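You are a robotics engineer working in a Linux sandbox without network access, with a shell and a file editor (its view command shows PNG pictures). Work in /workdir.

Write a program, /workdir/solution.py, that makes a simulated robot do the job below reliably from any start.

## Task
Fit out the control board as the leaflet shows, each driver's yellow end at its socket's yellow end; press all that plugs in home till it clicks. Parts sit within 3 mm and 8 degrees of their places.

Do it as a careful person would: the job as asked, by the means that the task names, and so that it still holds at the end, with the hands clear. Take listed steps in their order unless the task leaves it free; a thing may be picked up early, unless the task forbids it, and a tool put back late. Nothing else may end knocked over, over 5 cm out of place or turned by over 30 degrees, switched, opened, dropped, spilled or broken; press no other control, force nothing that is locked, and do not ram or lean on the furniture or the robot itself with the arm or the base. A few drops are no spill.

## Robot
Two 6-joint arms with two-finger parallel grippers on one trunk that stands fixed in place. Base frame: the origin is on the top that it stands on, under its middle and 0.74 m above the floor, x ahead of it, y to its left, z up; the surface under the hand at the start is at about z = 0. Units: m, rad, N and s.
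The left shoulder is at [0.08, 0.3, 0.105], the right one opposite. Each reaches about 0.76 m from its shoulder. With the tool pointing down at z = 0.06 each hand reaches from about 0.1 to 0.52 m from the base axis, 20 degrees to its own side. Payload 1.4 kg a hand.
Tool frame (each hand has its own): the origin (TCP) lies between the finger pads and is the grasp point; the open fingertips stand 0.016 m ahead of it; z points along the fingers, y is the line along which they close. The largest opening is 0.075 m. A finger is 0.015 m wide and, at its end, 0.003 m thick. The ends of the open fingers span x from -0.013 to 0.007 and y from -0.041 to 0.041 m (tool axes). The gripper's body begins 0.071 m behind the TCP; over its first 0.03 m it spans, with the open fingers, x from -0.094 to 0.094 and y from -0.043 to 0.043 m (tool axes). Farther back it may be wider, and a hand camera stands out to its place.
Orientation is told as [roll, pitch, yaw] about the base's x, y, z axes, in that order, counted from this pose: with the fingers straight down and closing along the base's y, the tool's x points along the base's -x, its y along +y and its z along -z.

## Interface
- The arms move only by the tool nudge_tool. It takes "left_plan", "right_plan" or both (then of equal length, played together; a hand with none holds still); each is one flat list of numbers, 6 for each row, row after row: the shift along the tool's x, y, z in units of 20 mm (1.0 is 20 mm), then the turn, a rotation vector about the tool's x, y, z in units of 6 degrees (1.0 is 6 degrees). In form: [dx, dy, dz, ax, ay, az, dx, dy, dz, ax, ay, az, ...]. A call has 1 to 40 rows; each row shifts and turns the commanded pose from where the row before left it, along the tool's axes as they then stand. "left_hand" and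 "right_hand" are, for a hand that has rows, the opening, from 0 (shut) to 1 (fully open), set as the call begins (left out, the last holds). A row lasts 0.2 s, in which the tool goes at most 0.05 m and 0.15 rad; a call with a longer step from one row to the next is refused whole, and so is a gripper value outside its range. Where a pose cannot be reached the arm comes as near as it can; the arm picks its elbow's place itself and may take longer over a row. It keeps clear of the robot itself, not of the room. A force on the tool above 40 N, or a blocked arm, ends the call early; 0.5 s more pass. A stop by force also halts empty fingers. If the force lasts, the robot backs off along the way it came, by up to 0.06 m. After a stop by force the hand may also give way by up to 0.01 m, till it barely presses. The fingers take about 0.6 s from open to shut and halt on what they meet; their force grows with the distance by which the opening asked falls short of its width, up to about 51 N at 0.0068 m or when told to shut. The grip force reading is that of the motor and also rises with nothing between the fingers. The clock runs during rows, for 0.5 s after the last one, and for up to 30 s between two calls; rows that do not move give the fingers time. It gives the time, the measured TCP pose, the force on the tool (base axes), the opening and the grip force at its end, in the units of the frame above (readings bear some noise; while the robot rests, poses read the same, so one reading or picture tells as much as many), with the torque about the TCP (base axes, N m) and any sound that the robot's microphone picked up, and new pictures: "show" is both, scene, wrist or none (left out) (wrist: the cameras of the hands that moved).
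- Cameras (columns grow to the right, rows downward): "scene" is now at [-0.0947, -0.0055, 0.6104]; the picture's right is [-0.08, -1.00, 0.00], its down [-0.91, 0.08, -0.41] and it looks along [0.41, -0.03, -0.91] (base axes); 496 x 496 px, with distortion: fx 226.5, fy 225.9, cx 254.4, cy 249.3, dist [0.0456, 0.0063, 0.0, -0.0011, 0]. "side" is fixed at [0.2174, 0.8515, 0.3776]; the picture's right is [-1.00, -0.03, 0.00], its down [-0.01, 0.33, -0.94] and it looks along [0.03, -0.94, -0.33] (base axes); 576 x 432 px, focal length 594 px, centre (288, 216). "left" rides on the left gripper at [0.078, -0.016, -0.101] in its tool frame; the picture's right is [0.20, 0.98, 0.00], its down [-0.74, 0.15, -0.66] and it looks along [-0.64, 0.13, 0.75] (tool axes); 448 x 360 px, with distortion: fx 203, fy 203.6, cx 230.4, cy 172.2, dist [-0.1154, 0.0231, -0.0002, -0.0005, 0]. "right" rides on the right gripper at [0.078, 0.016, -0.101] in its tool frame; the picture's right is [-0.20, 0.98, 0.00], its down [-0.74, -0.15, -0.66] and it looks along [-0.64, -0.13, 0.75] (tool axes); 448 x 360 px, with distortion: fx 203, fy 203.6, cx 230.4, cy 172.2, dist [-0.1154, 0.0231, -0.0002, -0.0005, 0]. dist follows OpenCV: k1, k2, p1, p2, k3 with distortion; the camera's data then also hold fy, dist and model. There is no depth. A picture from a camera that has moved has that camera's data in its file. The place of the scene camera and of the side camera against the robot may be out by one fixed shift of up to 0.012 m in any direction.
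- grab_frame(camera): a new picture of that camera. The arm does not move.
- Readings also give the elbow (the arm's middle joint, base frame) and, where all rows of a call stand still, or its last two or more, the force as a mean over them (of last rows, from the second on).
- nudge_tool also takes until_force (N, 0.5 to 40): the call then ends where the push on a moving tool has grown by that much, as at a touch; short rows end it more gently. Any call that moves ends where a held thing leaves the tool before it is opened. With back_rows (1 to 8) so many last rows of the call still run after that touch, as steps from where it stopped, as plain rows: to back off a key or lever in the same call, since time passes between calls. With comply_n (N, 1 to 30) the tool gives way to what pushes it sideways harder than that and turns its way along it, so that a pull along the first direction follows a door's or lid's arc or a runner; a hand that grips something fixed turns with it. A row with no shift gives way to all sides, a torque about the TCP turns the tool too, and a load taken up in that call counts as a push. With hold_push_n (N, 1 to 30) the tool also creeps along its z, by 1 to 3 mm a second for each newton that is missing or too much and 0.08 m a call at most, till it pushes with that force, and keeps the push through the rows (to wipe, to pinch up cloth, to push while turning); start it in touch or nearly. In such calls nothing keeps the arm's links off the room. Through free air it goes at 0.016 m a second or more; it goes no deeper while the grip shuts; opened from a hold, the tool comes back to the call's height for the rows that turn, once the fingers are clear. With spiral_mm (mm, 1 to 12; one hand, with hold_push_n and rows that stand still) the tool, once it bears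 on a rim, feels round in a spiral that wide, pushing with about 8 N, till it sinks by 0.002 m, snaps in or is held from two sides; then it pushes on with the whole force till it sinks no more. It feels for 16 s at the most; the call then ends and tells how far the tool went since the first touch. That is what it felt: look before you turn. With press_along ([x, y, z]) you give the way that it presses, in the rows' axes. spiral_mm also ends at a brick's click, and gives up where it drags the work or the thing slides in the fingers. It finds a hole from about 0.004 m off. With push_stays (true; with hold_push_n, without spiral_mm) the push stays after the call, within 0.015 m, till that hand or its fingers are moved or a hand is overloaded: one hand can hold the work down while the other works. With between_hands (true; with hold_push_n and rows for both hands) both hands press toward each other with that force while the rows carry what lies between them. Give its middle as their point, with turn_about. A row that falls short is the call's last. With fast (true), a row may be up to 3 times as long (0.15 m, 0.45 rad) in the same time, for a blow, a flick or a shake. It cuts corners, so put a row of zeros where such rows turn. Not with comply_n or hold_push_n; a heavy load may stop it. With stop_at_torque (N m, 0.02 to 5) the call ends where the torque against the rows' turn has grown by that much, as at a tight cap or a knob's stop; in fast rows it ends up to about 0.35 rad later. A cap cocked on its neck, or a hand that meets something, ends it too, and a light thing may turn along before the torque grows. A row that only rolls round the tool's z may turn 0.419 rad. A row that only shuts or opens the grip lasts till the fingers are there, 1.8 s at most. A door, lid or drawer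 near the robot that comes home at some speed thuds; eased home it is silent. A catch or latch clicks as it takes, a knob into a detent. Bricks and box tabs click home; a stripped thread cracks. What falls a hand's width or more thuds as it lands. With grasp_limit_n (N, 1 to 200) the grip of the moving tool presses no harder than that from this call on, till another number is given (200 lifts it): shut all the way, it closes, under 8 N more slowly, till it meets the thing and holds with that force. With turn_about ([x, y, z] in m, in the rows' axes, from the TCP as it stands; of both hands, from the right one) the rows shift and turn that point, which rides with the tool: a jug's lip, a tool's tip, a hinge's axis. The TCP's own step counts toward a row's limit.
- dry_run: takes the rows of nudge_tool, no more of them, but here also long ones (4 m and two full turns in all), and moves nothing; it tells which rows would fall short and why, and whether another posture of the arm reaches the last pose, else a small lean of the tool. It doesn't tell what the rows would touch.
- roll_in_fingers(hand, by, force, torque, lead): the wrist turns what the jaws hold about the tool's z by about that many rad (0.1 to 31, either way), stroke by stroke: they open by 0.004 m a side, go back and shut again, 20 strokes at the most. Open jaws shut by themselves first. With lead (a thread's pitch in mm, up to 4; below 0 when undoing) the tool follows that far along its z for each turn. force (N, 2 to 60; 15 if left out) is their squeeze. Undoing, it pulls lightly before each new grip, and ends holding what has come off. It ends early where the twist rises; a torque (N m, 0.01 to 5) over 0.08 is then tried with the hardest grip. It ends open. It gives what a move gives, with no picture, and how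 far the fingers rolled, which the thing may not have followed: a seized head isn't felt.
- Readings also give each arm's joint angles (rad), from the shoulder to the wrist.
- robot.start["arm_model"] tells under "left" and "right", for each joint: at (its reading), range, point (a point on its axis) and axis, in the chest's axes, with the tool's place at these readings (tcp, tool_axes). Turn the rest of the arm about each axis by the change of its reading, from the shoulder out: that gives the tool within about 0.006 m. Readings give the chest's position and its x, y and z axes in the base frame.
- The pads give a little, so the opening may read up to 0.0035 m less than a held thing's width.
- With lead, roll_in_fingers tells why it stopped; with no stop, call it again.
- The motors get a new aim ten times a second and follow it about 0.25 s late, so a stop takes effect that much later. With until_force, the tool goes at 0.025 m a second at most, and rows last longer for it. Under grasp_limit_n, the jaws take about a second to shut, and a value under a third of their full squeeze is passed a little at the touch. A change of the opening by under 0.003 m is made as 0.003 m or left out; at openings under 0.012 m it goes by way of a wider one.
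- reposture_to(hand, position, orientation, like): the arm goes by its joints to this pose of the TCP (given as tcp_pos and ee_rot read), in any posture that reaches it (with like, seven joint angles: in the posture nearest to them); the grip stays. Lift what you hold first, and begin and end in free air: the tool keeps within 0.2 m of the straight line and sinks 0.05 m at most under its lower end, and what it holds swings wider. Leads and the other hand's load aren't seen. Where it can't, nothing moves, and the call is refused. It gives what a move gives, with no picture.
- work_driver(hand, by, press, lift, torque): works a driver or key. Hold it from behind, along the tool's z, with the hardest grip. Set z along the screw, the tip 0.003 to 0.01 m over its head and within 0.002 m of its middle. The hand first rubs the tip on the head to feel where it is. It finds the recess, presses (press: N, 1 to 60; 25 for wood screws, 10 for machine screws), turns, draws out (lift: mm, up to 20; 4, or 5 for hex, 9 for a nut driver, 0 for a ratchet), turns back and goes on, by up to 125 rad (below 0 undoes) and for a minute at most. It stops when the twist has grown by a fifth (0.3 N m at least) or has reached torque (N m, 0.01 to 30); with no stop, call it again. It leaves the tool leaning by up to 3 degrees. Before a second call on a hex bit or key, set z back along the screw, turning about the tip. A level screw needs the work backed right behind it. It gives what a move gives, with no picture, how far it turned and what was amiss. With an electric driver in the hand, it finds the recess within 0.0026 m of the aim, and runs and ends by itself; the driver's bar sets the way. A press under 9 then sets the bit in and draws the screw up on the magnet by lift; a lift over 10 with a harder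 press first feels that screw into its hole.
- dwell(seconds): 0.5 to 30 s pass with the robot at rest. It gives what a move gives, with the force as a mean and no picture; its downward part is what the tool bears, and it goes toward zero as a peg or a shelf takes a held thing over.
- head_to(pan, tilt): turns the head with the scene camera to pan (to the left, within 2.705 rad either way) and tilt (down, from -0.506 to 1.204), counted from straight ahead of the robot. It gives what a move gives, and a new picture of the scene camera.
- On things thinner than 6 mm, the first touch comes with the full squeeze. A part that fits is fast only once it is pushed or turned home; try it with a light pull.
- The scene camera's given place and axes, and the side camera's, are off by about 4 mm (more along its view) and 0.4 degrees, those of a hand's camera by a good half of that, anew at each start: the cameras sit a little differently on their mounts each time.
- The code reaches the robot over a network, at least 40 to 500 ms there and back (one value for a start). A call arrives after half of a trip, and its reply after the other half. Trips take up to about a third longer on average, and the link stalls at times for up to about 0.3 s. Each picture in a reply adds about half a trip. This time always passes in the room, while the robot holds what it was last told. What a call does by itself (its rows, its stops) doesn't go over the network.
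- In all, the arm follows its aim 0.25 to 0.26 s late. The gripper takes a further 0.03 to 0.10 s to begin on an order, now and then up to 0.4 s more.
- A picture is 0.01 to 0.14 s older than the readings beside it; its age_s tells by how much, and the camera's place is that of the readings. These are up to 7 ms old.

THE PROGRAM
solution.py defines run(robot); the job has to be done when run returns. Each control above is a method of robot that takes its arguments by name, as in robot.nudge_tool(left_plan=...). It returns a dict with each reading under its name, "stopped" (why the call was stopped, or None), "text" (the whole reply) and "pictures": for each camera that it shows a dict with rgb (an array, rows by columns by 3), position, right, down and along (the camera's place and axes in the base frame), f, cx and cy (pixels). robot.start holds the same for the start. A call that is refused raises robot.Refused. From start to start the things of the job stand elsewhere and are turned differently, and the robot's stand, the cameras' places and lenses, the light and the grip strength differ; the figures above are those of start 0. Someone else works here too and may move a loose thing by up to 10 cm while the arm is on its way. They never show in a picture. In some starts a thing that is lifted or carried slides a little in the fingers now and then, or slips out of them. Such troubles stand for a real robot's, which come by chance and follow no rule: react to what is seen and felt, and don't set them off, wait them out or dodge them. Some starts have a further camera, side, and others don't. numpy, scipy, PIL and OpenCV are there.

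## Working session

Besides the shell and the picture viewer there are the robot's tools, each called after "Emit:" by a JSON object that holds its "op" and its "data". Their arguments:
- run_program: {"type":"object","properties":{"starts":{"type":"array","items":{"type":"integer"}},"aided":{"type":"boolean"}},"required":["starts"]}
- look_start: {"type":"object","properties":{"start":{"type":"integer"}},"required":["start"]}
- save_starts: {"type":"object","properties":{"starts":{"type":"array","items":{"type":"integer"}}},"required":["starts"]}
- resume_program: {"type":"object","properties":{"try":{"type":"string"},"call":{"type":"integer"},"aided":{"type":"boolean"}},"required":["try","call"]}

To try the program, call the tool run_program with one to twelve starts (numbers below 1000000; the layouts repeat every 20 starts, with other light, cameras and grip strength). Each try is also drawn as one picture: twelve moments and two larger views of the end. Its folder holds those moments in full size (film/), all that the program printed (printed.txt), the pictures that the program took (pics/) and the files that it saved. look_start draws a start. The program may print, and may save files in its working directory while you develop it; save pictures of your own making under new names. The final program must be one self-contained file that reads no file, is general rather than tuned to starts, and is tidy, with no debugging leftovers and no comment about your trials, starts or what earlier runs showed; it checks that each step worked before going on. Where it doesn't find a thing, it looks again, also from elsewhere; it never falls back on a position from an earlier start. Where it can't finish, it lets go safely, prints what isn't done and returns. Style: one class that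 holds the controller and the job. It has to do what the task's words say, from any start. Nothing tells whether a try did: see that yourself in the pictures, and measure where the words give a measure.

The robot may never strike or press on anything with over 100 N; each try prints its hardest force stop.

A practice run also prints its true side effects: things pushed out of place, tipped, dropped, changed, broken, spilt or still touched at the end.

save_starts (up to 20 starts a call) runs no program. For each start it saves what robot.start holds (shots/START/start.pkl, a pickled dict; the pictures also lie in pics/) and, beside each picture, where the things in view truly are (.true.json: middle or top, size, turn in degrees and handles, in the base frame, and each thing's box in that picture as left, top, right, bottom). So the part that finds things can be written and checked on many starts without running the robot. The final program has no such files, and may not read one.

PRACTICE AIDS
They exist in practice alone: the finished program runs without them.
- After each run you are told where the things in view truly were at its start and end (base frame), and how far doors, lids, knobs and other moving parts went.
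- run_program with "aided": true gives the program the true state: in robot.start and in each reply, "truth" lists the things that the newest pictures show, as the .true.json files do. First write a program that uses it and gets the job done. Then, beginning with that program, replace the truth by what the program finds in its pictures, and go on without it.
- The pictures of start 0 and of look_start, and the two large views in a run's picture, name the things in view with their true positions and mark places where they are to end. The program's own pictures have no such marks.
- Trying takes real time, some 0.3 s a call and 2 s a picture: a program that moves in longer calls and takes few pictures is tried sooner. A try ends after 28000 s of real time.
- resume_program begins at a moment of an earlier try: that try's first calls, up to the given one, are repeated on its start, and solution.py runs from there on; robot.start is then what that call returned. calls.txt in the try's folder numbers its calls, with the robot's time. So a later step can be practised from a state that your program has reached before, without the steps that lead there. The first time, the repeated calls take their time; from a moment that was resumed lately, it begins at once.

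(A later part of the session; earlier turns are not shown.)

```bash
cd /workdir; cat src/j_handle.py
```

```text
from i_grasps import *

IN_FINGERS = scatter([0.0012, 0.0004, 0.0012], [0.025, 0.07, 0.025])
SLIPS = {None: scatter([0.004, 0.004, 0.0003], [0.03, 0.03, 0.15]), 'board': scatter([0.0015, 0.0015, 0.004], [0.1, 0.1, 0.06]),
         **dict.fromkeys(HANDS, scatter([0.003, 0.0003, 0.003], [0.02, 0.2, 0.02]))}
SOFTS = [(1.2, 4), (0.5, 3), (0, 4)]
PLAIN = ('stick', 'relay')


def support(fit, miss, cov):
    """The log likelihood of a fit, if the belief that it misses has this covariance."""
    pull, firm = fit.pull + fit.info @ miss, np.eye(6) + cov @ fit.info
    return (pull @ np.linalg.solve(firm, cov @ pull) - np.linalg.slogdet(firm)[1]) / 2


class Job(Job):
    # ------------------------------------------------------------ taking and passing a part

    def fit_part(self, part, view, belief, wide):
        """The best fit of a part within the belief, or within the wide one if that is clearly better."""
        shape, others = part.shape, self.others(view, part)
        grounds = [*BEDS, PAINT['pcb']] if shape.kind == 'bridge' else grounds_round(view, belief.pivot, 1.5 * shape.radius)
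        X, _, area = merit(view, shape, belief.X, others, grounds, 12)
        if area < (450 if shape.kind in PLAIN else 80):
            return None
        if shape.kind in PLAIN:
            fits = [trace(view, shape, others, prior, self.rng) for prior in (belief, wide, wide)]
        else:
            fits = [align(view, shape, belief.X, others, belief, SOFTS[1:])]
            fits += [align(view, shape, start, others, wide, SOFTS) for start in (belief.X, X)]
        for fit in filter(None, fits):
            colour, fit.near = merit(view, shape, fit.X, others, grounds)[1] / area, fit is fits[0]
            if shape.kind in PLAIN:
                fit.value = fit.score + (0.05 + 8 / fit.length + 0.4 * (part.holder in HANDS)) * fit.near
                fit.there = fit.score + 2 * colour > 2.8 or part.holder in HANDS
            else:
                fit.value = colour + fit.edges / area + (0.1 + 40 / area) * fit.near
                fit.there = max(colour + 0.5 * fit.edges / area, fit.edges / area + 0.3 * (part.holder in HANDS)) > 0.2 - 0.5 * fit.near
            fit.words = 'area', int(area), 'colour', colour, 'values', np.array([f.value for f in fits if f and hasattr(f, 'value')])
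        return max(filter(None, fits), key=lambda fit: (fit.there, fit.value), default=None)

    def sight_part(self, part, view):
        """Measures a part in a picture; tells whether it is there, or None if the picture cannot show it."""
        belief, size = self.belief(part, view), part.shape.radius / MM
        own, slip = belief.J[:, part.cells], SLIPS[part.holder]
        wide = Record(X=belief.X, pivot=belief.pivot, cov=belief.cov + own @ slip @ own.T)
        fit = self.fit_part(part, view, belief, wide)
        if fit is None:
            return None
        # A part's outline tells little of its distance and of how it leans toward the camera.
        lean = 2.2 if part.shape.kind in PLAIN else 0.8
        doubt = scatter([1e-4, 1e-4, norm(belief.pivot) / size], np.array([lean, lean, 0.15]) / size, facing(belief.pivot))
        fit.pull, fit.info = (np.linalg.solve(np.eye(6) + fit.info @ doubt, term) for term in (fit.pull, fit.info))
        miss = gap(fit.X, belief.X, belief.pivot)
        odds = support(fit, miss, wide.cov) - support(fit, miss, belief.cov)
        self.log('part', part.name, part.holder, view.name, 'near' if fit.near else 'wide', fit.there, *fit.words, 'miss', miss * 1e3, 'odds', odds)
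        if fit.there:
            self.loosen(part, slip * (not fit.near and odds > (-1 if part.shape.kind in PLAIN else 4)))
            self.fuse(part, view, fit, belief.pivot)
        return bool(fit.there)

    def look(self, hand, part):
        """Measures the boards and a part in a picture from a hand; tells what was seen of the control board and the part."""
        view = self.snap(hand)
        board = self.sight_board(view)
        for tray in self.trays.values():
            self.sight_large(tray, view)
        seen = Record(board=board, part=self.sight_part(part, view))
        self.shown(view, part)
        return seen

    def watch(self, part):
        """Brings the free hand's camera to see a held part from another side; tells whether it could."""
        hand, spot, axis = OTHER[part.holder], self.where(part)[:3, 3], self.where(part)[:3, 2] * [1, 1, 0]
        own = unit(carry(self.tool(part.holder), self.mounts[part.holder][:3, 3]) - spot)

        def cost(side, far):
            return 3 * ((side @ own) ** 2 + (side[:, 2] - 0.45) ** 2 + np.maximum(side @ axis, 0) * (part.shape.kind == 'stick')) + 10 * far

        try:
            self.viewpoint(hand, spot, 0.11, 0.3, cost, part, -0.72, 12000)
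        except Setback:
            return False
        return True

    def approach(self, hand, M, away):
        """Goes to a pose that lies off M by a move, or by as much of it as the arm can reach."""
        q, reach = self.joints(hand, shifted(M, np.linspace(0, 1, 8)[:, None] * away))
        if reach[0] < 0:
            raise Setback(f'the {hand} hand cannot reach there')
        self.travel(hand, q[np.cumprod(reach[1:] > 0.03).sum()])

    def fingers(self, hand, opening):
        self.nudge(hand, STILL, opening)

    def withdraw(self, hand, width, distance):
        """Opens the fingers and draws them back; the robot may halt once as the thing leaves them."""
        self.fingers(hand, wide_of(width))
        M = backed(self.tool(hand), distance)
        if self.slide(hand, M):
            self.slide(hand, M)

    def check_grasp(self, hand, part, grasp):
        """Gives up a grasp that no longer suits the part as it is now seen; else tells how much room it leaves."""
        q, reach = self.joints(hand, self.where(part) @ grasp.G)
        room = self.room(hand, q, self.walls(hand, [part]), np.array([grasp.width, wide_of(grasp.width)])[:, None, None], False).min()
        self.log('grasp', hand, 'reach', reach, 'room', room * 1e3)
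        if reach < 0.01 or room < (-0.0005 if part.holder in HANDS else -0.0035):
            raise Setback(f'the {hand} hand has no room to take the {part.name}')
        return room

    def take(self, hand, part, grasp):
        """Brings open fingers round a part, looking at it on the way, and shuts them."""
        self.trying = hand, grasp.G
        depth = min(TIP[2] - carry(inv(grasp.G), part.shape.verts)[:, 2].min(), 0.025)
        self.fingers(hand, wide_of(grasp.width))
        M = backed(self.where(part) @ grasp.G, depth + 0.004)
        self.approach(hand, M, -0.026 * M[:3, 2])
        for back in (depth + 0.004, depth + 0.004, 0):
            if self.look(hand, part).part is False and part.holder not in HANDS:
                self.forget(part)
                raise Setback(f'the {part.name} is not where it was')
            tight = self.check_grasp(hand, part, grasp) < 0.004 and part.holder not in HANDS
            self.settle(hand, backed(self.where(part) @ grasp.G, back))
        off = gap(inv(self.tool(hand)) @ self.where(part), inv(grasp.G), np.zeros(3))
        if norm(off[:3] * ([0.8, 0.8, 0.45] if tight else 1)) > 0.003:
            raise Setback(f'the {hand} hand is held off the {part.name}')
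        self.fingers(hand, 0)
        self.log('shut', hand, self.opening[hand] * 1e3, grasp.width * 1e3, self.reply[hand + '_gripper_force'], off[:3] * 1e3)
        if not -grasp.give < self.opening[hand] - grasp.width < 0.002 or self.opening[hand] < 0.0004:
            self.fingers(hand, wide_of(grasp.width))
            self.back_off(hand)
            if part.holder not in HANDS:
                self.forget(part)
            raise Setback(f'the {hand} hand has missed the {part.name}')
        off *= [1, 0, 0.5, 0, 1, 0]  # The fingers centre the part, and may have been stopped by what it lies on.
        self.place(part, twist(off, np.zeros(3)) @ inv(grasp.G), IN_FINGERS + np.diag(off * off), hand)
        part.grasp = grasp

    def pick(self, hand, part, grasp):
        self.rest(OTHER[hand])
        lift = self.lift_of(part)
        self.take(hand, part, grasp)
        self.settle(hand, shifted(self.tool(hand), lift), tries=1)
        self.look(hand, part)

    def meeting(self, part, grasp, count=20000):
        """A posture for the hand that holds a part, in which the other can take it."""
        giver, taker = part.holder, OTHER[part.holder]
        turns = facing(self.rng.normal(size=(count, 3))) @ spin(Z_AXIS, self.rng.uniform(-np.pi, np.pi, count))
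        M = pose(turns, self.rng.uniform((0.2, -0.12, 0.12), (0.38, 0.12, 0.27), (count, 3)))
        N = M @ part.X @ grasp.G
        keep = (joints_for(giver, M)[1] > 0.1) & (joints_for(taker, N)[1] > 0.1)
        (a, reach_a), (b, reach_b) = (self.joints(hand, np.array([T[keep], backed(T[keep], 0.055)])) for hand, T in ((giver, M), (taker, N)))
        cost = 3 * pinch_cost(np.minimum(reach_a, reach_b).min(0), 0.35) + 0.2 * norm((a[0] - self.q[giver]) * JOINT_WEIGHTS) + 3 * M[keep, 2, 3]
        walls = self.walls(None)
        for k in np.argsort(cost)[:600]:
            if min(self.room(giver, a[:, k], walls).min(), self.room(taker, b[:, k], walls).min()) < 0.025:
                continue
            arms = [self.arm_shapes(hand, Record(q={hand: q[0, k]}, opening=self.opening))[:-1] for hand, q in ((giver, a), (taker, b))]
            if all(self.room(hand, q[:, k], joined([walls_of(*link) for link in arm])).min() > 0.025
                   for hand, q, arm in zip((taker, giver), (b, a), arms)):
                return a[0, k]
        raise Setback('the hands find no place to meet')

    def pass_on(self, part, grasp):
        giver, taker, width = part.holder, OTHER[part.holder], part.grasp.width
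        self.trying = taker, grasp.G
        self.rest(taker)
        self.travel(giver, self.meeting(part, grasp))
        self.look(giver, part)
        if self.watch(part):
            self.look(taker, part)
        self.check_grasp(taker, part, grasp)
        self.take(taker, part, grasp)
        self.withdraw(giver, width, 0.045)
        for hand in (taker, giver):
            self.look(hand, part)
        self.rest(giver)

    def set_down(self, part, count=4000):
        """Lays a held part on a free spot of the table or of a parts board."""
        hand, shape = part.holder, part.shape
        R = facing(0.4 * self.rng.normal(size=(count, 3)) - Z_AXIS) @ spin(Z_AXIS, self.rng.uniform(-np.pi, np.pi, count))
        X = pose(R @ part.X[:3, :3])
        spots = np.c_[self.rng.uniform((0.17, -0.4), (0.45, 0.4), (count, 2)), self.rng.choice([0, 0.009], count)]
        points, own = carry(X, shape.verts), carry(X @ inv(part.X), hand_shape(hand, wide_of(part.grasp.width)).verts)
        drop = np.maximum(points[..., 2].min(1) - own[..., 2].min(1), 0) + 0.002
        X = shifted(X, spots - np.c_[points.mean(1)[:, :2], points[..., 2].min(1) - drop])
        M = X @ inv(part.X)
        q, reach = self.joints(hand, np.array([M, backed(M, 0.035), shifted(M, 0.04 * Z_AXIS)]))
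        cost = pinch_cost(reach.min(0), 0.3) + 3 * norm(spots - (0.3, 0, 0)) + 200 * drop - 3 * (X[:, 2, :3] @ shape.ups.T).max(1)
        walls, floors = self.walls(None), self.floors()
        free = (reach.min(0) > 0.06) & (clearance(walls, spots[:, None] + 0.004 * Z_AXIS) > 0.003)
        for k in [k for k in np.argsort(cost) if free[k]][:600]:
            patch = np.c_[carry(X[k], shape.skin)[:, :2], np.full(len(shape.skin), spots[k, 2])]
            around = (patch + 0.012 * np.array([X_AXIS, -X_AXIS, Y_AXIS, -Y_AXIS])[:, None]).reshape(-1, 3)
            if (clearance(walls, around + 0.004 * Z_AXIS) > 0 > clearance(floors, patch[:, None] - 0.002 * Z_AXIS).max()
                    and self.room(hand, q[:, k], walls, wide_of(part.grasp.width), False).min() > 0.001):
                self.rest(OTHER[hand])
                self.travel(hand, q[2, k])
                self.settle(hand, M[k], 0.001)
                self.let_go(part, None)
                self.forget(part)
                self.shunned.clear()
                return
        raise Setback(f'there is no free spot for the {part.name}')

    def shift(self, part):
        """Moves a part that cannot be gripped properly where it lies to a free spot."""
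        rough = self.rough_grasps(part)
        for hand, grasps in sorted(((hand, self.picks(hand, part, rough)) for hand in HANDS), key=lambda pair: cheapest(pair[1])):
            if len(grasps.cost):
                self.pick(hand, part, some(grasps, grasps.cost.argmin()))
                return self.set_down(part)
        self.forget(part)
        raise Setback(f'no hand can take the {part.name}')

    def let_go(self, part, holder):
        """Opens the fingers round a part that the table or the control board bears, and draws them back."""
        hand = part.holder
        self.release(part, holder)
        self.withdraw(hand, part.grasp.width, 0.035)

    def release(self, part, holder):
        self.place(part, (inv(self.board.X) if holder else np.eye(4)) @ self.where(part), scatter(0.001, 0.04), holder)

    def shown(self, view, part):
        pass
```

```bash
cd /workdir; cat src/k_plug.py; cat src/l_job.py
```

```text
from j_handle import *

SEARCH_GRID = np.stack(np.meshgrid(*[np.arange(-16, 17) * 0.00025] * 2), -1)
PLAY = dict(driver=1.1, fuse=1.1, relay=1, radio=0.7, stick=0.7, bridge=0.8)
IN_MOUTH, LONG_PLUG, HOME, MOST_STRAIN, SKEWED = 0.003, 0.01, 0.002, 0.15, 0.12
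FEELING, LEVEL_FORCES = np.array([0, 0, -4.0]), [8, 12, 15, 18, 21]


class Job(Job):
    # ------------------------------------------------------------ pressing

    def press(self, hand, point, way, travel, forces):
        """Moves the tool along a way and presses there ever harder, till it clicks or gives way. The push stays."""
        clicks, touch = self.clicks, self.joints(hand, shifted(self.tool(hand), way * travel))[0]
        path, bend = self.leg(hand, self.q[hand], touch, 0.004), strain(hand, touch, point, way)
        for force in forces:
            aim = touch + force * bend
            if joint_room(aim) < 0.01 or norm((tool_at(hand, aim) - tool_at(hand, touch))[:3, 3]) > MOST_STRAIN:
                self.log('STRAINED', force, joint_room(aim))
                break
            stopped = self.exert(hand, np.r_[path, self.leg(hand, path[-1], aim, 0.008, 0.04)[1:], [aim] * 2], force)
            gone, path = gap(self.tool(hand), self.links(hand, touch)[-1], point), aim[None]
            self.log('press', hand, force, np.array(self.reply.get(hand + '_mean force', 0)), gone * 1e3, self.reply.get('heard', ''),
                     np.array(self.reply[OTHER[hand] + '_contact_force']) if self.backer else '')
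            if stopped or self.clicks > clicks or norm(gone[:3]) > 0.012:
                break
        return Record(hand=hand, touch=touch, bend=bend)

    def fingertips(self, hand, points, along, push, depth, walls, extra=0, other=None):
        """The best pose, in the board's frame, for shut fingers to push on one of these points; it must be free at a depth."""
        R, way = facing(along) @ spin(Z_AXIS, self.rng.uniform(-np.pi, np.pi, len(points))), unit(push)
        tips = TIP + np.clip((way @ R)[:, :1] * 0.03, -0.004, 0.004) * X_AXIS
        M = pose(R, points - (R @ tips[..., None])[..., 0])
        q, reach = self.joints(hand, np.array([shifted(M, depth * way), shifted(M, -0.03 * way)]))
        aim = strain(hand, q[0], points, push)
        cost = 2 * norm(aim) + pinch_cost(reach.min(0), 0.25) + extra
        order = [k for k in np.argsort(cost) if reach[:, k].min() > 0.05 and joint_room(q[0, k] + aim[k]) > 0.03]
        other = joined([walls_of(*shape) for shape in self.arm_shapes(OTHER[hand], other)])
        for first in range(0, len(order), 60):
            some = np.array(order[first:first + 60])
            room = np.minimum(self.room(hand, q[:, some], walls, 0), self.room(hand, q[:, some], other, 0) - 0.022).min(0)
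            if room.max() > 0.002:
                k = some[np.argmin(np.where(room > 0.002, cost[some] + pinch_cost(room, 0.008), np.inf))]
                return Record(cost=cost[k], hand=hand, q=q[0, k], M=inv(self.board.X) @ M[k], point=carry(inv(M[k]), points[k]))
        return Record(cost=np.inf)

    def press_with_tips(self, tips, part, way, forces):
        """Brings shut fingers to where they are to press, looking on the way, and presses."""
        self.fingers(tips.hand, 0)
        self.approach(tips.hand, shifted(self.board.X @ tips.M, -0.008 * way), -0.017 * way)
        for off in (0.008, 0.004):
            self.look(tips.hand, part)
            self.settle(tips.hand, shifted(self.board.X @ tips.M, -off * way), 0.001)
        return self.press(tips.hand, carry(self.tool(tips.hand), tips.point), way, 0.005, forces)

    def backing(self, hand, seat, q, count=4000):
        """How a hand can back the control board against a level push into a seat, with the other arm at a posture."""
        aside = self.rng.uniform(-0.06, 0.025, count)
        spots = np.c_[seat[0, 3] + aside, np.full(count, -seat[1, 3]), self.rng.uniform(0.014, 0.026, count)]
        other = Record(q={OTHER[hand]: q}, opening={OTHER[hand]: 0.02})
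        return self.fingertips(hand, carry(self.board.X, spots), 0.35 * self.rng.normal(size=(count, 3)) - Z_AXIS,
                               12 * (self.board.X @ seat)[:3, 2], -0.009, self.walls(None), 20 * abs(aside), other)

    def back_board(self, hand, part, seat, q):
        tips = self.backing(hand, seat, q)
        self.log('hold', hand, tips.cost, tips.M[:3, 3] if np.isfinite(tips.cost) else '')
        if not np.isfinite(tips.cost):
            raise Setback(f'the {hand} hand cannot back the control board')
        self.backer = self.press_with_tips(tips, part, (self.board.X @ seat)[:3, 2], [BACKING])

    # ------------------------------------------------------------ plugging a part in

    def tool_for(self, part, seat, lift, aside=(0, 0)):
        """The tool's pose that puts its part over the seat."""
        return self.board.X @ seat @ pose(p=[*aside, lift]) @ inv(part.X)

    def on_seat(self, part, seat):
        """A part's pose in the frame of its seat."""
        return inv(self.board.X @ seat) @ self.where(part)

    def rise(self, part, seat):
        """How far a part's highest side still stands off its seat."""
        return carry(self.on_seat(part, seat), part.shape.verts * [1, 1, 0])[:, 2].max()

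    def sunk(self, part, seat, depth=IN_MOUTH):
        """Whether a part's plug is at least so deep in the socket."""
        off = gap(self.on_seat(part, seat), np.eye(4), np.zeros(3))
        return self.rise(part, seat) < part.shape.plug - depth and norm(off[:3] * [1, 1, 0.3]) < 0.005 and norm(off[3:]) < 0.3

    def bear(self, part, seat, risen):
        """Takes in that a part stood on the rim of its socket before it rose by so much."""
        X, axis = seat @ pose(p=(part.shape.plug + risen) * Z_AXIS), np.r_[seat[:3, 2], 0, 0, 0]
        self.loosen(part, IN_FINGERS / 2)
        self.fuse(part, self.board, Record(X=X, info=np.outer(axis, axis) / 0.0006 ** 2, pull=np.zeros(6)), X[:3, 3])

    def likeliest(self, part, seat, misses):
        """Where to aim beside the seat, when the part did not go in with the tool at these poses in the seat's frame."""
        cov = seat[:3, :2].T @ self.belief(part, self.board, pivot=seat[:3, 3]).cov[:3, :3] @ seat[:3, :2]
        cov += (0.0004 + 0.00015 * len(misses)) ** 2 * np.eye(2)
        chance = np.exp(-(SEARCH_GRID @ np.linalg.inv(cov) * SEARCH_GRID).sum(-1) / 2)
        for M in misses:
            chance *= 1 - 0.9 * np.exp(-(norm(SEARCH_GRID - (M @ part.X)[:2, 3]) / MM / PLAY[part.shape.kind]) ** 4)
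        return SEARCH_GRID.reshape(-1, 2)[blur(chance, 2).argmax()]

    def push(self, part, travel, forces):
        hand, X = part.holder, self.where(part)
        self.press(hand, X[:3, 3], -X[:3, 2], travel, forces)
        self.ease(hand)

    def hover(self, part, seat, lift, aside=(0, 0), within=0.001):
        """Holds a part over its seat, provided that the hand, as it now holds the part, has room to plug it in."""
        hand = part.holder
        q, reach = self.joints(hand, self.tool_for(part, seat, 0, aside))
        if reach < 0 or self.room(hand, q, self.walls(None, [part]), load=False) < -0.0025:
            raise Setback(f'the {part.name} sits askew in the fingers')
        self.settle(hand, self.tool_for(part, seat, part.shape.plug + lift, aside), within, 6)

    def enter(self, part, seat, aside):
        """Sets a held part lightly on its socket, and again if it lands wide of the aim."""
        for _ in range(4):
            self.hover(part, seat, 0.0015, aside, 0.0005)
            self.push(part, np.clip(self.on_seat(part, seat)[2, 3] - part.shape.plug + 0.0025, 0.002, 0.008), [5])
            self.log('PECK', aside * 1e3, gap(self.on_seat(part, seat), np.eye(4), np.zeros(3)) * 1e3)
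            wide = norm(self.on_seat(part, seat)[:2, 3] - aside)
            if wide < 0.8 * MM * PLAY[part.shape.kind] or self.sunk(part, seat):
                break
        if wide > 0.005:
            raise Setback(f'the {part.name} is held off its socket')

    def lean(self, part, seat, aim, skew, force, rows=2):
        """Leads a plug's end toward an aim while it presses with a force; tells where it gets. All is in the seat's frame."""
        hand, mouth = part.holder, self.board.X @ seat
        X = mouth @ pose(spin(Y_AXIS, skew), aim)
        q = self.joints(hand, X @ pose(p=part.shape.plug * Z_AXIS) @ inv(part.X))[0]
        q += strain(hand, q, X[:3, 3], mouth[:3, :3] @ force)
        if self.exert(hand, np.linspace(self.aims.get(hand, self.q[hand]), q, rows + 1)):
            raise Setback(f'the {part.name} is held off its socket')
        tip = carry(self.on_seat(part, seat), -part.shape.plug * Z_AXIS)
        self.log('LEAN', np.array(aim) * 1e3, np.array(force), 'at', tip * 1e3, turn_of(self.on_seat(part, seat)[:3, :3]) * 10,
                 mouth[:3, :3].T @ self.reply[hand + '_contact_force'], self.reply.get('heard', ''))
        return tip

    def stroke(self, part, seat, reach):
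        """Strokes one edge of a level plug up and down its wall; tells the aim at which the socket has caught it, or None."""
        hand, aim = part.holder, np.array([-0.0025, 0, 0])
        self.hover(part, seat @ pose(spin(Y_AXIS, SKEWED), aim), 0.003)
        lag = 0.002 + 3 * strain(hand, self.q[hand], (self.board.X @ seat)[:3, 3], Z_AXIS) ** 2 @ JOINT_STIFFNESS
        self.log('FEEL', 'lag', lag * 1e3, 'up', (self.board.X @ seat)[2, 1])
        first = tip = self.lean(part, seat, aim, SKEWED, FEELING, 5)
        for way in (1, -1, 1):
            aim[1] = tip[1]
            while way * tip[1] < reach or tip[2] < first[2] - 0.0007 and way * tip[1] < reach + 0.002:
                aim[1] += way * lag / 4
                tip = self.lean(part, seat, aim, SKEWED, FEELING, 3)
                if way * (aim - tip)[1] > lag or tip[2] < first[2] - 0.003:
                    return tip * [1, 1, 0] + way * lag / 2 * Y_AXIS
        return None

    def feel_in(self, part, seat, reach):
        """Lets the socket catch one edge of a level plug, draws the rest in sideways and straightens it; tells whether it could."""
        aim = self.stroke(part, seat, reach)
        for k, force in enumerate(() if aim is None else (1, 1.5, 2, 2.5)):
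            tip = self.lean(part, seat, aim - 0.002 * (k % 2) * Y_AXIS, SKEWED, FEELING + force * X_AXIS, 3)
            aim[0] = tip[0]
            if tip[0] > reach:
                break
        if aim is not None:
            self.lean(part, seat, tip * [1, 1, 0], 0, 1.5 * FEELING + X_AXIS, 5)
        self.ease(part.holder)
        self.log('FELT', aim is not None, gap(self.on_seat(part, seat), np.eye(4), np.zeros(3)) * 1e3)
        return aim is not None

    def tug(self, part):
        """Pulls lightly at a held part; tells how far it rose."""
        hand, X = part.holder, self.where(part)
        self.press(hand, X[:3, 3], X[:3, 2], 0.007, [2])
        self.ease(hand)
        self.log('PULL', (self.where(part) - X)[:3, 3] @ X[:3, 2] * 1e3)
        return (self.where(part) - X)[:3, 3] @ X[:3, 2]

    def drive_in(self, part, seat, eyes):
        """Pushes a part that has been set on its socket; tells whether the socket has taken it."""
        clicks, bridge = self.clicks, part.shape.kind == 'bridge'
        self.push(part, 0, [8, 13] if bridge else [10, 14, 18, 22])
        if self.clicks == clicks:
            for eye in eyes:
                self.look(eye, part)
            self.log('SEAT', gap(self.on_seat(part, seat), np.eye(4), np.zeros(3)) * 1e3, self.rise(part, seat) * 1e3)
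            risen = 0 if bridge and self.sunk(part, seat) else self.tug(part)
            if risen > 0.002:
                self.bear(part, seat, risen)
                return False
        for _ in range(2):
            if self.clicks == clicks and not bridge:
                self.push(part, 0, [14, 18, 22, 25])
        return True

    def plug_down(self, part, seat, sure):
        """Tries a part on an upright socket at one likely spot after another; tells whether it went in."""
        hand, eyes, misses = part.holder, [part.holder], []
        for attempt in range(6):
            if attempt == bool(sure) and self.watch(part):
                self.look(OTHER[hand], part)
                eyes.append(OTHER[hand])
            self.enter(part, seat, self.likeliest(part, seat, misses))
            misses.append(inv(self.board.X @ seat) @ self.tool(hand))
            if self.drive_in(part, seat, eyes):
                return True
        return False

    def plug_level(self, part, seat):
        """Feels a part into a socket in the board's side while the other hand backs the board; tells whether it went in."""
        hand, clicks = part.holder, self.clicks
        self.back_board(OTHER[hand], part, seat, self.q[hand])
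        for reach in (0.004, 0.006, 0.008):
            for _ in range(2 * self.feel_in(part, seat, reach)):
                if self.clicks == clicks:
                    self.push(part, 0, LEVEL_FORCES)
            if self.clicks > clicks:
                return True
            self.look(hand, part)
            self.log('SEAT', gap(self.on_seat(part, seat), np.eye(4), np.zeros(3)) * 1e3, self.rise(part, seat) * 1e3)
            if self.sunk(part, seat, part.shape.plug - 2 * HOME):
                return True
        return False

    def plug_in(self, part, seat):
        """Brings a held part to its socket, finds the way in, presses and lets go; tells whether it clicked."""
        hand, level = part.holder, part.shape.kind == 'stick'
        clicks, self.trying = self.clicks, (hand, inv(part.X))
        self.rest(OTHER[hand])
        self.approach(hand, self.tool_for(part, seat, part.shape.plug + 0.004), 0.035 * Z_AXIS)
        self.look(hand, part)
        if level and self.watch(part):
            self.look(OTHER[hand], part)
        self.hover(part, seat, 0.004)
        sure = self.look(hand, part).board and part.shape.kind != 'bridge'
        if not (self.plug_level(part, seat) if level else self.plug_down(part, seat, sure)):
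            raise Setback(f'the {part.name} does not go in')
        self.let_go(part, 'board')
        return self.clicks > clicks

    def press_home(self, part, seat):
        """Presses on the top of a part that stands in its socket; tells the hand that did, and whether it clicked."""
        for hand in HANDS:
            self.rest(hand)
        way, clicks, top = -(self.board.X @ seat)[:3, 2], self.clicks, carry(self.where(part), part.shape.top)
        walls, depth = self.walls(None, [part]), max(self.rise(part, seat), 0) + 0.001
        along, level = way + 0.25 * self.rng.normal(size=(1500, 3)), part.shape.kind == 'stick'
        along -= level * self.rng.uniform(0, 2, (1500, 1)) * Z_AXIS
        forces = LEVEL_FORCES if level else [8, 12] if part.shape.kind == 'bridge' else [12, 18, 22, 26, 30]
        options = [self.fingertips(hand, np.tile(top, (1500, 1)), along, forces[-2] * way, depth, walls) for hand in HANDS]
        for tips in options:
            tips.cost += self.backing(OTHER[tips.hand], seat, tips.q).cost if level and np.isfinite(tips.cost) else 0
        tips = min(options, key=lambda tips: tips.cost)
        if not np.isfinite(tips.cost):
            raise Setback(f'no hand can press on the {part.name}')
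        hand = tips.hand
        if level:
            self.back_board(OTHER[hand], part, seat, tips.q)
        self.press_with_tips(tips, part, way, forces)
        self.ease(hand)
        self.settle(hand, shifted(self.tool(hand), -0.025 * way), tries=1)
        return hand, self.clicks > clicks
from k_plug import *

TOO_AWKWARD = 12
TROUBLES = (Setback, ValueError, LookupError, cv2.error)


class Job(Job):
    # ------------------------------------------------------------ the job

    def socket_of(self, part, step):
        """The seat of a step in which a part stands, if it does."""
        depth = IN_MOUTH if step.shape.plug > LONG_PLUG else -0.0015
        return next((seat for seat in step.seat @ np.array(step.shape.twins) if self.sunk(part, seat, depth)), None)

    def confirm(self, step, part, seat, hand, clicked):
        """A part that has been put in is done if it has clicked, or is seen to sit low after being pressed twice."""
        self.ease(OTHER[hand])
        seen = clicked or self.look(hand, part).part
        self.log('END', step.name, clicked, seen, gap(self.on_seat(part, seat), np.eye(4), np.zeros(3)) * 1e3)
        low = self.sunk(part, seat) and self.rise(part, seat) < HOME
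        if seen is False:
            self.forget(part)
        elif clicked or low and (step.presses > 1 or step.shape.kind == 'bridge'):
            self.place(part, seat, scatter(0.0003, 0.01), 'board')
            step.part = part
        self.back_off(OTHER[hand])

    def ease_of(self, part):
        return min(cheapest(self.picks(hand, part)) for hand in HANDS)

    def advance(self, step):
        """Takes the next action that a step needs."""
        held = [part for part in self.parts if part.holder in HANDS]
        if held and held[0].shape is not step.shape:
            return self.set_down(held[0])
        fitted = [other.part for other in self.steps]
        parts = held or [part for part in self.parts if part.shape is step.shape and part.X is not None and part not in fitted]
        if not parts:
            return self.find_parts(step.shape)
        part = min(parts, key=lambda part: part.holder is None and self.socket_of(part, step) is None and self.ease_of(part))
        seat = None if held else self.socket_of(part, step)
        if seat is not None and step.presses < 2:
            step.presses += 1
            return self.confirm(step, part, seat, *self.press_home(part, seat))
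        plan = self.best_plan(part, step)
        if plan.cost > TOO_AWKWARD * (1 + step.shifts) or len(self.shunned) > 3:
            step.shifts += 1
            return self.set_down(part) if held else self.shift(part)
        self.log('PLAN', step.name, plan.cost, plan.hands, np.array([g.cost for g in plan.grasps]))
        if not held:
            step.presses = 0
            self.pick(plan.hands[0], part, plan.grasps[0])
        elif len(plan.hands) > 1:
            self.pass_on(part, plan.grasps[1])
        else:
            seat = plan.grasps[0].seat
            self.confirm(step, part, seat, plan.hands[0], self.plug_in(part, seat))

    def attempt(self, action, *arguments):
        """Runs an action; after a setback the hands are drawn back and the board is checked. Tells whether it worked."""
        self.trying = None
        try:
            action(*arguments)
            return True
        except TROUBLES as trouble:
            print(trouble)
            self.log('SETBACK', trouble)
        self.shunned += [self.trying] if self.trying else []
        self.fence_in(0)
        for hand in sorted(HANDS, key=lambda hand: self.held(hand) is None):
            with suppress(*TROUBLES):
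                self.back_off(hand)
        with suppress(*TROUBLES):
            self.sight_board(self.snap('scene'))
        return False

    def fit(self, step):
        setbacks, self.shunned = 0, []
        for _ in range(40):
            if step.part is None and setbacks < 14:
                setbacks += not self.attempt(self.advance, step)

    def clear_away(self, hand):
        """Lays down what a hand still holds and takes the hand out of the way."""
        if self.held(hand):
            self.set_down(self.held(hand))
        self.rest(hand)

    def work(self):
        if self.first_look():
            for step in self.steps[:-1] + self.steps:
                self.fit(step)
            for hand in HANDS:
                any(self.attempt(self.clear_away, hand) for _ in range(3))
        undone = [step.name for step in self.steps if step.part is None]
        print('Not done: ' + ', '.join(undone) if undone else 'All parts are fitted.')
```

```bash
cd /workdir; cat src/h_parts.py src/i_grasps.py
```

```text
from g_survey import *

SIGNS = dict(blue=1, red=1, scarlet=1, green=1, orange=1, purple=1, yellow=1, black=0.5, ivory=0.25)
QUARTER_TURNS = turn_of((spin(Z_AXIS, np.arange(4)[:, None] * np.pi / 2) @ facing(np.r_[np.eye(3), -np.eye(3)])).reshape(-1, 3, 3))
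BEDS = [PAINT[name] for name in ('wood', 'grain', 'ply', 'pink')]
BOARD_BEDS = BEDS + [PAINT[name] for name in ('pcb', 'terminal', 'black', 'case', 'yellow', 'cream', 'steel')]


def lying(shape, X):
    """How like a pose is to one in which the shape usually lies, from 0 to 1."""
    return max(0, (shape.ups @ X[2, :3]).max()) ** 20


def alike(a, b):
    return a.shape is b.shape and any(norm(turn_of((inv(a.X) @ b.X @ twin)[:3, :3])) < 0.5 for twin in a.shape.twins)


def distinct(ideas):
    """The best idea of each sort, the best first."""
    ideas = sorted(ideas, key=lambda idea: -idea.value)
    return [idea for k, idea in enumerate(ideas) if not any(alike(idea, better) for better in ideas[:k])]


class Job(Job):
    # ------------------------------------------------------------ finding the parts

    def aboard(self, spot):
        """Whether a spot lies over the control board."""
        return bool((abs(carry(inv(self.board.X), spot)[:2]) < (0.125, 0.085)).all())

    def known(self, aboard):
        """The things whose place is known, but for those on which parts are looked for."""
        return [t for t in self.things if t.X is not None and t not in [*self.trays.values()] + [self.board] * aboard]

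    def marked(self, view, aboard):
        """The view with the signs of unknown parts on the table, or on the control board."""
        signs = np.clip(evidence(view.rgb, list(SIGNS), BOARD_BEDS if aboard else BEDS) - 0.5, 0, 1)
        view.signs = (signs * np.array([*SIGNS.values()], F32)).max(-1) * self.masked(view, things=self.known(aboard)).open
        return view

    def shot(self, view, spot, thing=None, radius=0.028):
        into = inv(self.camera(view))
        return Record(view=view, into=into, others=self.others(view, thing), grain=carry(into, spot)[2] / view.lens.f / MM,
                      grounds=[*grounds_round(view, carry(into, spot), radius), PAINT['pink']])

    def centred(self, views, spot):
        """The middle of what all pictures show near a spot."""
        steps = np.arange(-0.03, 0.031, 0.003)
        grid = np.stack(np.meshgrid(spot[0] + steps, spot[1] + steps, steps + 0.031 + 0.04 * self.aboard(spot)), -1).reshape(21, -1, 3)
        mass = 1
        for view in views:
            px = pixels(view.lens, carry(inv(self.camera(view)), grid)).astype(F32)
            mass = mass * (0.02 + cv2.remap(blur(np.minimum(view.signs, 0.7), 1), px, None, cv2.INTER_LINEAR))
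        for _ in range(6):
            weight = mass * np.exp(-(norm(grid - spot) / 0.02) ** 2)
            spot = np.tensordot(weight, grid) / weight.sum()
        return spot

    def worth(self, shots, shape, poses, reach=0):
        """The evidence for a shape in mm2 a picture, and the poses shifted to where it is best."""
        total, moved = 0, []
        for shot, X in zip(shots, poses):
            Y, value, _ = merit(shot.view, shape, shot.into @ X, shot.others, shot.grounds, reach)
            total += value * shot.grain ** 2
            moved.append(inv(shot.into) @ Y)
        return total / len(shots), moved

    def placed(self, shots, shape, X):
        """An idea of what lies where: a turned shape, shifted onto the pictures."""
        value, poses = self.worth(shots, shape, [X] * len(shots), 5)
        middles = carry(np.array(poses), shape.middle)
        rays = unit(middles - [inv(shot.into)[:3, 3] for shot in shots])
        across = 1.02 * np.eye(3) - rays[:, :, None] * rays[:, None]
        middle = np.linalg.solve(across.sum(0), np.einsum('nij,nj->i', across, middles))
        return Record(value=value * len(shots) + 150 * lying(shape, X), shape=shape, X=shifted(poses[0], middle - middles[0]))

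    def refined(self, shots, idea, softs=(1.2,) * 4 + (0.5,) * 3 + (0,) * 4, flat=False):
        """An idea fitted closely, and rated by its colours, its edges and how flat it lies."""
        shape, X, edges = idea.shape, idea.X, 0
        if flat:
            up = X[:3, :3] @ shape.ups[np.argmax(shape.ups @ X[2, :3])]
            X = twist(np.r_[0, 0, 0, np.cross(up, Z_AXIS)], carry(X, shape.middle)) @ X
        X, poses, cov = align_all(shots, shape, X, softs, 0.002 if flat else 0.4)
        for shot, Y in zip(shots, poses):
            middle = carry(shot.into @ Y, shape.middle)
            fit = compare(shot.view, shape, shot.into @ Y, shot.others, middle, 0)
            edges += fit.edges * shot.grain if fit else 0
        colour = self.worth(shots, shape, poses)[0]
        return Record(value=colour * len(shots) + 0.4 * edges + 150 * lying(shape, X), shape=shape, X=X, colour=colour, edges=edges)

    def recognise(self, views, spot, shapes):
        """What lies at the spot, and by how much that idea beats any other."""
        spot = self.centred(views, spot)
        shots = [self.shot(view, spot) for view in views]
        ideas = [self.placed(shots, shape, inv(shot.into) @ X) for shape in shapes for shot in shots[-2:]
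                 for X in guesses(shot.view, shape, carry(shot.into, spot), shot.grounds, shot.into[:3, 2], 3)]
        ideas = distinct([self.refined(shots, idea) for idea in distinct(ideas)[:5]])
        best = ideas[0]
        turned = [self.placed(shots, shape, best.X @ twist(np.r_[0, 0, 0, turn], shape.core))
                  for shape in shapes if shape.kind == best.shape.kind for turn in QUARTER_TURNS]
        ideas = distinct(ideas + [self.refined(shots, idea) for idea in distinct(turned)[:7] if not alike(idea, best)])
        ideas = distinct(ideas + [self.refined(shots, ideas[0], [0.5] * 3 + [0] * 7, flat) for flat in (False, True)])
        ideas[0].lead = ideas[0].value - max([0] + [idea.value for idea in ideas[1:]])
        ideas[0].ideas = ideas
        return ideas[0]

    def floors(self, *more):
        return joined([walls_of(TABLE, np.eye(4))] + [walls_of(t.shape, t.X) for t in (*self.trays.values(), *more)])

    def lay(self, part, X):
        """Takes a part to lie at a pose, at the height at which it rests on what is under it."""
        shape, lifts = part.shape, np.arange(-0.003, 0.007, 0.00025)
        if shape.kind == 'stick' and X[2, 1] < 0:
            X = X @ HALF_TURN
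        middle, points = carry(X, shape.middle), carry(X, shape.skin[(shape.skin[:, 2] >= 0) | (X[2, 2] < 0.9)])
        points = middle + (points - middle) * (1 if shape.kind == 'bridge' else [0.7, 0.7, 1])
        clear = clearance(self.floors(self.board), points + lifts[:, None, None] * Z_AXIS) > -0.0001
        rests = clear[-1] and not clear[0]
        self.place(part, shifted(X, rests * lifts[clear.argmax()] * Z_AXIS),
                   scatter([0.002, 0.002, 0.0007 if rests else 0.002], np.array([0.04, 0.04, 0.06]) * min(1, 0.04 / shape.radius)))

    def forget(self, part):
        """Gives up the estimate of a part; the search for it will begin where it was."""
        self.hints.append(self.middle(part))
        part.X = part.holder = None

    def find_bridge(self, bridge, views):
        """Finds the bridge, however it lies, in pictures from above."""
        shape, paints = bridge.shape, ['grey', 'black']
        plan = self.plan(views, 0.033, paints, BEDS) * self.area()[..., None]
        found = [plan_search(plan, shape, paints, np.arange(45) * np.pi / 22.5, spin(X_AXIS, roll))[0][1]
                 for roll in np.arange(5) * np.pi / 4]
        spot = np.median(carry(np.array(found), shape.middle), 0)
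        shots = [Record(view=view, into=inv(self.camera(view)), others=self.others(view, bridge), grounds=BEDS, grain=1)
                 for view in views]
        shots = sorted(shots, key=lambda shot: -self.worth([shot], shape, found[:1], 10)[0])[:3]
        ideas = [self.refined(shots, self.placed(shots, shape, shifted(X, 0.004 * Z_AXIS)), [3] * 5 + [1.5] * 5 + [0.5] * 5)
                 for X in found]
        best = max(ideas, key=lambda idea: idea.value)
        self.log('bridge', [int(i.value) for i in ideas], best.X[:3, 3], best.X[2, :3])
        if best.value > 1000:
            self.lay(bridge, best.X)

    def area(self):
        """The cells of the plan where parts may lie."""
        return (PLAN_X > 0.125) & (PLAN_X < 0.6) & (abs(PLAN_Y - self.board.X[1, 3]) < 0.56)

    def blobs(self, views, aboard):
        """Spots on the table, or on the control board, where the pictures show something unknown; the clearest first."""
        maps, strength, height = [self.marked(view, aboard).signs for view in views], 0, 0
        for level in (0.047, 0.057, 0.07) if aboard else (0.005, 0.015, 0.025, 0.04):
            total, weight = 0, 0.5
            for view, signs in zip(views, maps):
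                px, shown = plan_pixels(view, self.camera(view), level)
                total, weight = total + cv2.remap(signs, px, None, cv2.INTER_LINEAR) * shown, weight + shown
            mean = blur((total / weight).astype(F32), 1.3) * self.area()
            height, strength = np.where(mean > strength, level, height), np.maximum(mean, strength)
        peaks = np.flatnonzero((strength == cv2.dilate(strength, np.ones((9, 9), np.uint8))) & (strength > 0.05))
        peaks = peaks[np.argsort(-strength.flat[peaks])]
        spots = np.c_[PLAN_X.flat[peaks], PLAN_Y.flat[peaks], height.flat[peaks]]
        return [spot for spot in spots if self.aboard(spot) == aboard and self.vacant(spot)]

    def vacant(self, spot):
        """Whether a spot lies clear of all that is known."""
        known = joined([walls_of(t.shape, self.where(t)) for t in self.known(self.aboard(spot))])
        return clearance(known, spot + np.outer([0, 0.008], Z_AXIS)) > 0.008

    def identify(self, spot):
        """Looks at a spot from several sides till it is clear which of the missing parts lies there, and how."""
        hand, aboard, views, sides, idea = HANDS[int(spot[1] < 0)], self.aboard(spot), [], [], None
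        missing = {id(part.shape): part for part in self.parts if part.X is None and part.shape.kind != 'bridge'}

        def cost(side, far):
            if not sides:
                return 1.5 * (1 - side[:, 2]) + 8 * far
            total = 3 * np.maximum((side @ np.array(sides).T).max(1) - 0.55, 0) + 4 * np.maximum(0.5 - side[:, 2], 0) + 8 * far
            return total - (abs(side @ idea.X[:3, 0]) if idea else 0)

        self.rest(OTHER[hand])
        for _ in range(4):
            sides.append(self.viewpoint(hand, spot, 0.11, 0.19, cost))
            views.append(self.snap(hand))
            for thing in (self.board, self.trays[hand]):
                self.sight_large(thing, views[-1])
            view = self.marked(views[-1], aboard)
            seen = carry(inv(self.camera(view)), spot)
            near = crop(view.signs, window_of(view.lens, seen[None], 0.022 * view.lens.f / seen[2]))
            if near.sum() * (seen[2] / view.lens.f / MM) ** 2 < 25:
                return
            if len(views) > 1:
                idea = self.recognise(views, spot, [part.shape for part in missing.values()])
                self.log('idea', spot * 1e3, len(views), idea.shape.kind, idea.shape.colour, int(idea.value), int(idea.lead), idea.X[2, :3])
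                if idea.value < 90 * len(views):
                    return
                spot = carry(idea.X, idea.shape.middle)
                if idea.lead > 120 and idea.value > 200 * len(views):
                    break
        if idea.value > 120 * len(views):
            self.lay(missing[id(idea.shape)], idea.X)

    def examine(self, spots):
        """Identifies what lies at these spots, as long as parts are missing."""
        while spots and any(part.X is None for part in self.parts[:-1]):
            spot = spots.pop(0)
            self.fence_in(0, [other for other in spots[:12] if norm(other - spot) > 0.03])
            with suppress(Setback):
                self.identify(spot)
            spots = [other for other in spots if self.vacant(other)]
        self.fence_in(0)

    def find_parts(self, shape):
        """Looks for the parts whose place is not known, till one more of this shape is found."""
        def missing():
            return sum(part.X is None and part.shape is shape for part in self.parts)

        before, hints, self.hints = missing(), self.hints, []
        self.examine([spot for spot in hints if spot[2] < 0.04 + 0.05 * self.aboard(spot)])
        if missing() < before:
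            return
        views, bridge = self.survey(), self.parts[-1]
        if bridge.X is None:
            self.find_bridge(bridge, views)
        self.examine(self.blobs(views, False)[:24])
        if missing() >= before:
            self.examine(self.blobs(views, True)[:4])
        if missing() >= before:
            self.forget_loose()
            raise Setback(f'the {shape.colour} {shape.kind} is not found')
from h_parts import *

SLACK, LEAST_OPENING = 0.006, 0.013


def grasps_of(shape):
    """Ways to hold a part: the tool's pose in its frame, the width, the middle and the area of the contact."""
    low, high = shape.corners.min(1), shape.corners.max(1)
    cell, rows = max(MM, shape.radius / 50), []
    for axis in (1, 2) if shape.kind == 'bridge' else (0, 1):
        y = np.eye(3)[axis]
        steps = [np.arange(a + cell / 2, b, cell) if k != axis else [0] for k, (a, b) in enumerate(zip(low.min(0), high.max(0)))]
        points = np.stack(np.meshgrid(*steps), -1).reshape(-1, 3)
        inside = (((points[:, None] > low) & (points[:, None] < high)) | (y > 0)).all(-1)
        faces = np.array([np.where(inside, reach, -1).max(1) for reach in (high[:, axis], -low[:, axis])])
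        body = inside[:, low[:, 2] >= 0].any(1)
        for z in spin(y, np.arange(24) * np.pi / 12) @ np.roll(y, 1):
            for R in (np.c_[np.cross(way, z), way, z] for way in (y, -y)):
                P = points @ R
                (x0, _, z0), x1 = P[body].min(0), P[body, 0].max()
                if shape.kind == 'bridge':
                    z0 = P[body & (abs(points[:, 0]) < 0.02), 2].min()
                across, depth = np.meshgrid(np.linspace(-1, 1, 5) * min((x1 - x0) / 4, 0.02), [3.5, 4.5, 6, 8, 10.5, 14, 19])
                origins = np.c_[across.ravel() + (x0 + x1) / 2, np.zeros(depth.size), z0 + depth.ravel() * MM] - TIP
                x, back = P[:, 0] - origins[:, :1], TIP[2] - (P[:, 2] - origins[:, 2:])
                under = (back > 0) & (x < 0.0068) & (x > -0.0034 - 0.89 * back)
                reach = np.where(under, faces[:, None], -1).max(-1)
                touch = (under & body & (abs(back - 0.0125) < 0.0105) & (x > -0.014)) & (faces[:, None] > reach[..., None] - 0.0012)
                area = touch.sum(-1).min(0) * (cell / MM) ** 2
                for k in np.flatnonzero((area > 14) & (reach.sum(0) < 0.06)):
                    offset = y * (reach[0, k] - reach[1, k]) / 2
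                    rows.append((pose(R, R @ origins[k] + offset), reach[:, k].sum(), points[touch[:, k].all(0) | touch[0, k]].mean(0) + offset, area[k]))
    G, width, contact, area = map(np.array, zip(*rows))
    firm = 25 / area + 10 * abs(contact[:, 0]) * (shape.kind == 'bridge')
    return Record(G=G, width=width, give=0.0045 + 0 * width, contact=contact, firm=firm, cost=firm,
                  luck=np.random.default_rng(0).random(len(G)))


def some(grasps, which, extra=0):
    """A choice of grasps, with more cost."""
    return Record(**{key: values[which] + (extra if key == 'cost' else 0) for key, values in vars(grasps).items()})


def cheapest(grasps):
    return grasps.cost.min(initial=np.inf)


def backed(M, distance):
    return M @ pose(p=-distance * Z_AXIS)


def wide_of(width):
    return np.maximum(width + SLACK, LEAST_OPENING)


def pinch_cost(room, enough):
    """The cost of passing something with little room."""
    return np.maximum(1 - room / enough, 0) ** 2


class Job(Job):
    # ------------------------------------------------------------ choosing how to hold a part

    def grasps(self, shape):
        if shape.grasps is None:
            shape.grasps = grasps_of(shape)
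        return shape.grasps

    def rough_grasps(self, part, count=3000):
        """Ways to pinch a lying part across its middle, whichever faces or edges the fingers meet."""
        X, middle = self.where(part), self.middle(part)
        yaw, pitch, lean = self.rng.uniform(-1, 1, (3, count))
        R = spin(Z_AXIS, np.pi * yaw) @ spin(Y_AXIS, pitch) @ spin(X_AXIS, 0.4 * lean ** 3) @ DOWN
        points = carry(X, part.shape.verts) - middle
        across, depth = R[:, :, 1] @ points.T, self.rng.uniform(0.2, 0.9, count) * points[:, 2].min()
        tips = middle + R[:, :, 1] * (across.max(1) + across.min(1))[:, None] / 2 + depth[:, None] * Z_AXIS
        width = np.ptp(across, axis=1)
        cost = 30 * width + 50 * depth + abs(lean) ** 3
        rough = Record(G=inv(X) @ pose(R, tips - R @ TIP), width=width, give=width, contact=0 * tips, firm=cost + 3, cost=cost)
        return some(rough, width < 0.06)

    def beam(self, grasps, count):
        """Cheap grasps of many sorts."""
        return some(grasps, np.argsort(grasps.cost + 0.6 * grasps.luck)[:count])

    def distrust(self, hand, grasps):
        """The cost of grasps that are like those with which a hand has lately failed."""
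        cost = np.zeros(len(grasps.G))
        for G in [G for failed, G in self.shunned if failed == hand]:
            apart = norm(carry(grasps.G, TIP) - carry(G, TIP)) / 0.006, norm(norm(grasps.G[:, :3, :3] - G[:3, :3])) / 0.6
            cost += 0.4 + 2 * np.exp(-apart[0] ** 2 - apart[1] ** 2)
        return cost

    def workable(self, hand, grasps, X, lift, lean, walls, spare=0.0008):
        """The grasps that a hand can reach and leave at a part's pose and carry off by a lift; with their cost there."""
        M = X @ grasps.G
        q, reach = self.joints(hand, np.array([M, backed(M, 0.035), shifted(M, lift)]))
        tilt = np.arccos(np.clip(-M[:, 2, 2], -1, 1))
        keep = (reach[0] > 0.06) & (reach.min(0) > -0.04) & (tilt < lean)
        cost = tilt ** 2 + pinch_cost(reach.min(0), 0.25) + 2 * (reach.min(0) < 0.06) + self.distrust(hand, grasps)
        grasps, q, M = some(grasps, keep, cost[keep]), q[0, keep], M[keep]
        grasps.q = q
        if not keep.any():
            return grasps
        opening = wide_of(grasps.width)[:, None, None]
        room = self.room(hand, q, walls, opening, False, 0.006)
        aside = self.room(hand, self.joints(hand, shifted(M, 0.004 * Z_AXIS))[0], walls, opening, False, 0.006)
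        keep = room > -0.0015
        return some(grasps, keep, (0.7 * pinch_cost(aside, 0.004) + (0.4 + 200 * spare) * pinch_cost(room, spare))[keep])

    def lift_of(self, part):
        """The move that takes a part off the table or out of a socket."""
        return 0.025 * self.where(part)[:3, 2] if part.holder == 'board' else 0.04 * Z_AXIS

    def picks(self, hand, part, grasps=None):
        return self.workable(hand, grasps or self.grasps(part.shape), self.where(part), self.lift_of(part), 1.0, self.walls(None, [part]))

    def fittings(self, hand, part, step, grasps):
        """The grasps with which a hand can plug a part in, each with the seat, in the board's frame, that it leads to."""
        found, walls = [], self.walls(None, [part])
        for twin in step.shape.twins:
            X = self.board.X @ step.seat @ twin
            fits = self.workable(hand, grasps, X, (step.shape.plug + 0.02) * unit(X[:3, 2] + Z_AXIS), 0.75, walls, 0.006)
            aim = strain(hand, fits.q, X[:3, 3], -18 * X[:3, 2])
            fits.cost += 0.6 * fits.cost + 60 * norm(fits.contact[:, :2]) + 1.5 * norm(aim) + 3 * (joint_room(fits.q + aim) < 0.03)
            if step.shape.kind == 'stick' and len(fits.q):
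                fits.cost += 0.5 * (fits.G[:, 2, 0] > 0)  # The hand would shade it from its camera.
                fits.cost += min(self.backing(OTHER[hand], step.seat, fits.q[fits.cost.argmin()]).cost, 7)
            fits.seat = np.broadcast_to(step.seat @ twin, fits.G.shape)
            found.append(vars(fits))
        return Record(**{key: np.concatenate([fits[key] for fits in found]) for key in found[0]})

    def pass_costs(self, giver, given, taken):
        """For each pair of grasps: the cost of passing the part from the one to the other."""
        rel = inv(given.G)[:, None] @ taken.G
        cost, balls = np.full(rel.shape[:2], np.inf), self.close_balls[OTHER[giver]]
        planes, corners = walls_of(hand_shape(giver, 0, SLACK), np.eye(4))
        pairs = np.argwhere(rel[..., 2, 2] < 0.35)
        for a, b in (chunk.T for chunk in np.array_split(pairs, len(pairs) // 200 + 1) if len(chunk)):
            openings = np.array([taken.width[b] - 0.001, wide_of(taken.width[b])])
            points = carry(rel[a, b], balls.points + balls.sides * openings[..., None, None])
            body = clearance((planes[12:], corners[12:]), points[1][:, balls.radii > 0], 0.004, 0.01)
            points[..., 1] = abs(points[..., 1]) - given.width[a, None] / 2
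            room = np.minimum(body, clearance((planes[6:12], corners[6:12]), points, balls.radii, 0.006).min(0))
            cost[a, b] = np.where(room > 0.0005, 1 + 2.5 * pinch_cost(room, 0.005) + 3 * np.maximum(rel[a, b, 2, 2], 0), np.inf)
        return cost

    def best_plan(self, part, step):
        """The cheapest chain of (hand, grasp) that takes a part from where it is to its seat, and its cost."""
        every, plans = self.grasps(part.shape), []
        ends = {hand: self.beam(self.fittings(hand, part, step, every), 120) for hand in HANDS}
        starts = {part.holder: self.as_held(part)} if part.holder in HANDS else {hand: self.picks(hand, part) for hand in HANDS}
        for passes in range(3):
            for hand, first in starts.items():
                if 1.5 * passes + cheapest(first) >= min([np.inf] + [plan.cost for plan in plans]):
                    continue
                hands = [(hand, OTHER[hand])[k % 2] for k in range(passes + 1)]
                between = self.beam(some(every, slice(None), self.distrust(OTHER[hand], every)), 200)
                layers = [self.beam(first, 120), between][:passes] + [ends[hands[-1]]] if passes else [
                    self.fittings(hand, part, step, first)]
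                if not len(layers[-1].cost):
                    continue
                total, back = layers[0].cost, []
                for giver, given, taken in zip(hands, layers, layers[1:]):
                    sums = total[:, None] + self.pass_costs(giver, given, taken) + taken.cost
                    total, back = sums.min(0), [sums.argmin(0)] + back
                chosen = [total.argmin()]
                for links in back:
                    chosen.insert(0, links[chosen[0]])
                plans.append(Record(cost=total.min(), hands=hands, grasps=[some(*pair) for pair in zip(layers, chosen)]))
        return min(plans, key=lambda plan: plan.cost, default=Record(cost=np.inf))

    def as_held(self, part):
        return Record(G=inv(part.X)[None], width=part.grasp.width[None], contact=part.grasp.contact[None],
                      cost=np.array([part.grasp.firm]), luck=np.zeros(1))
```

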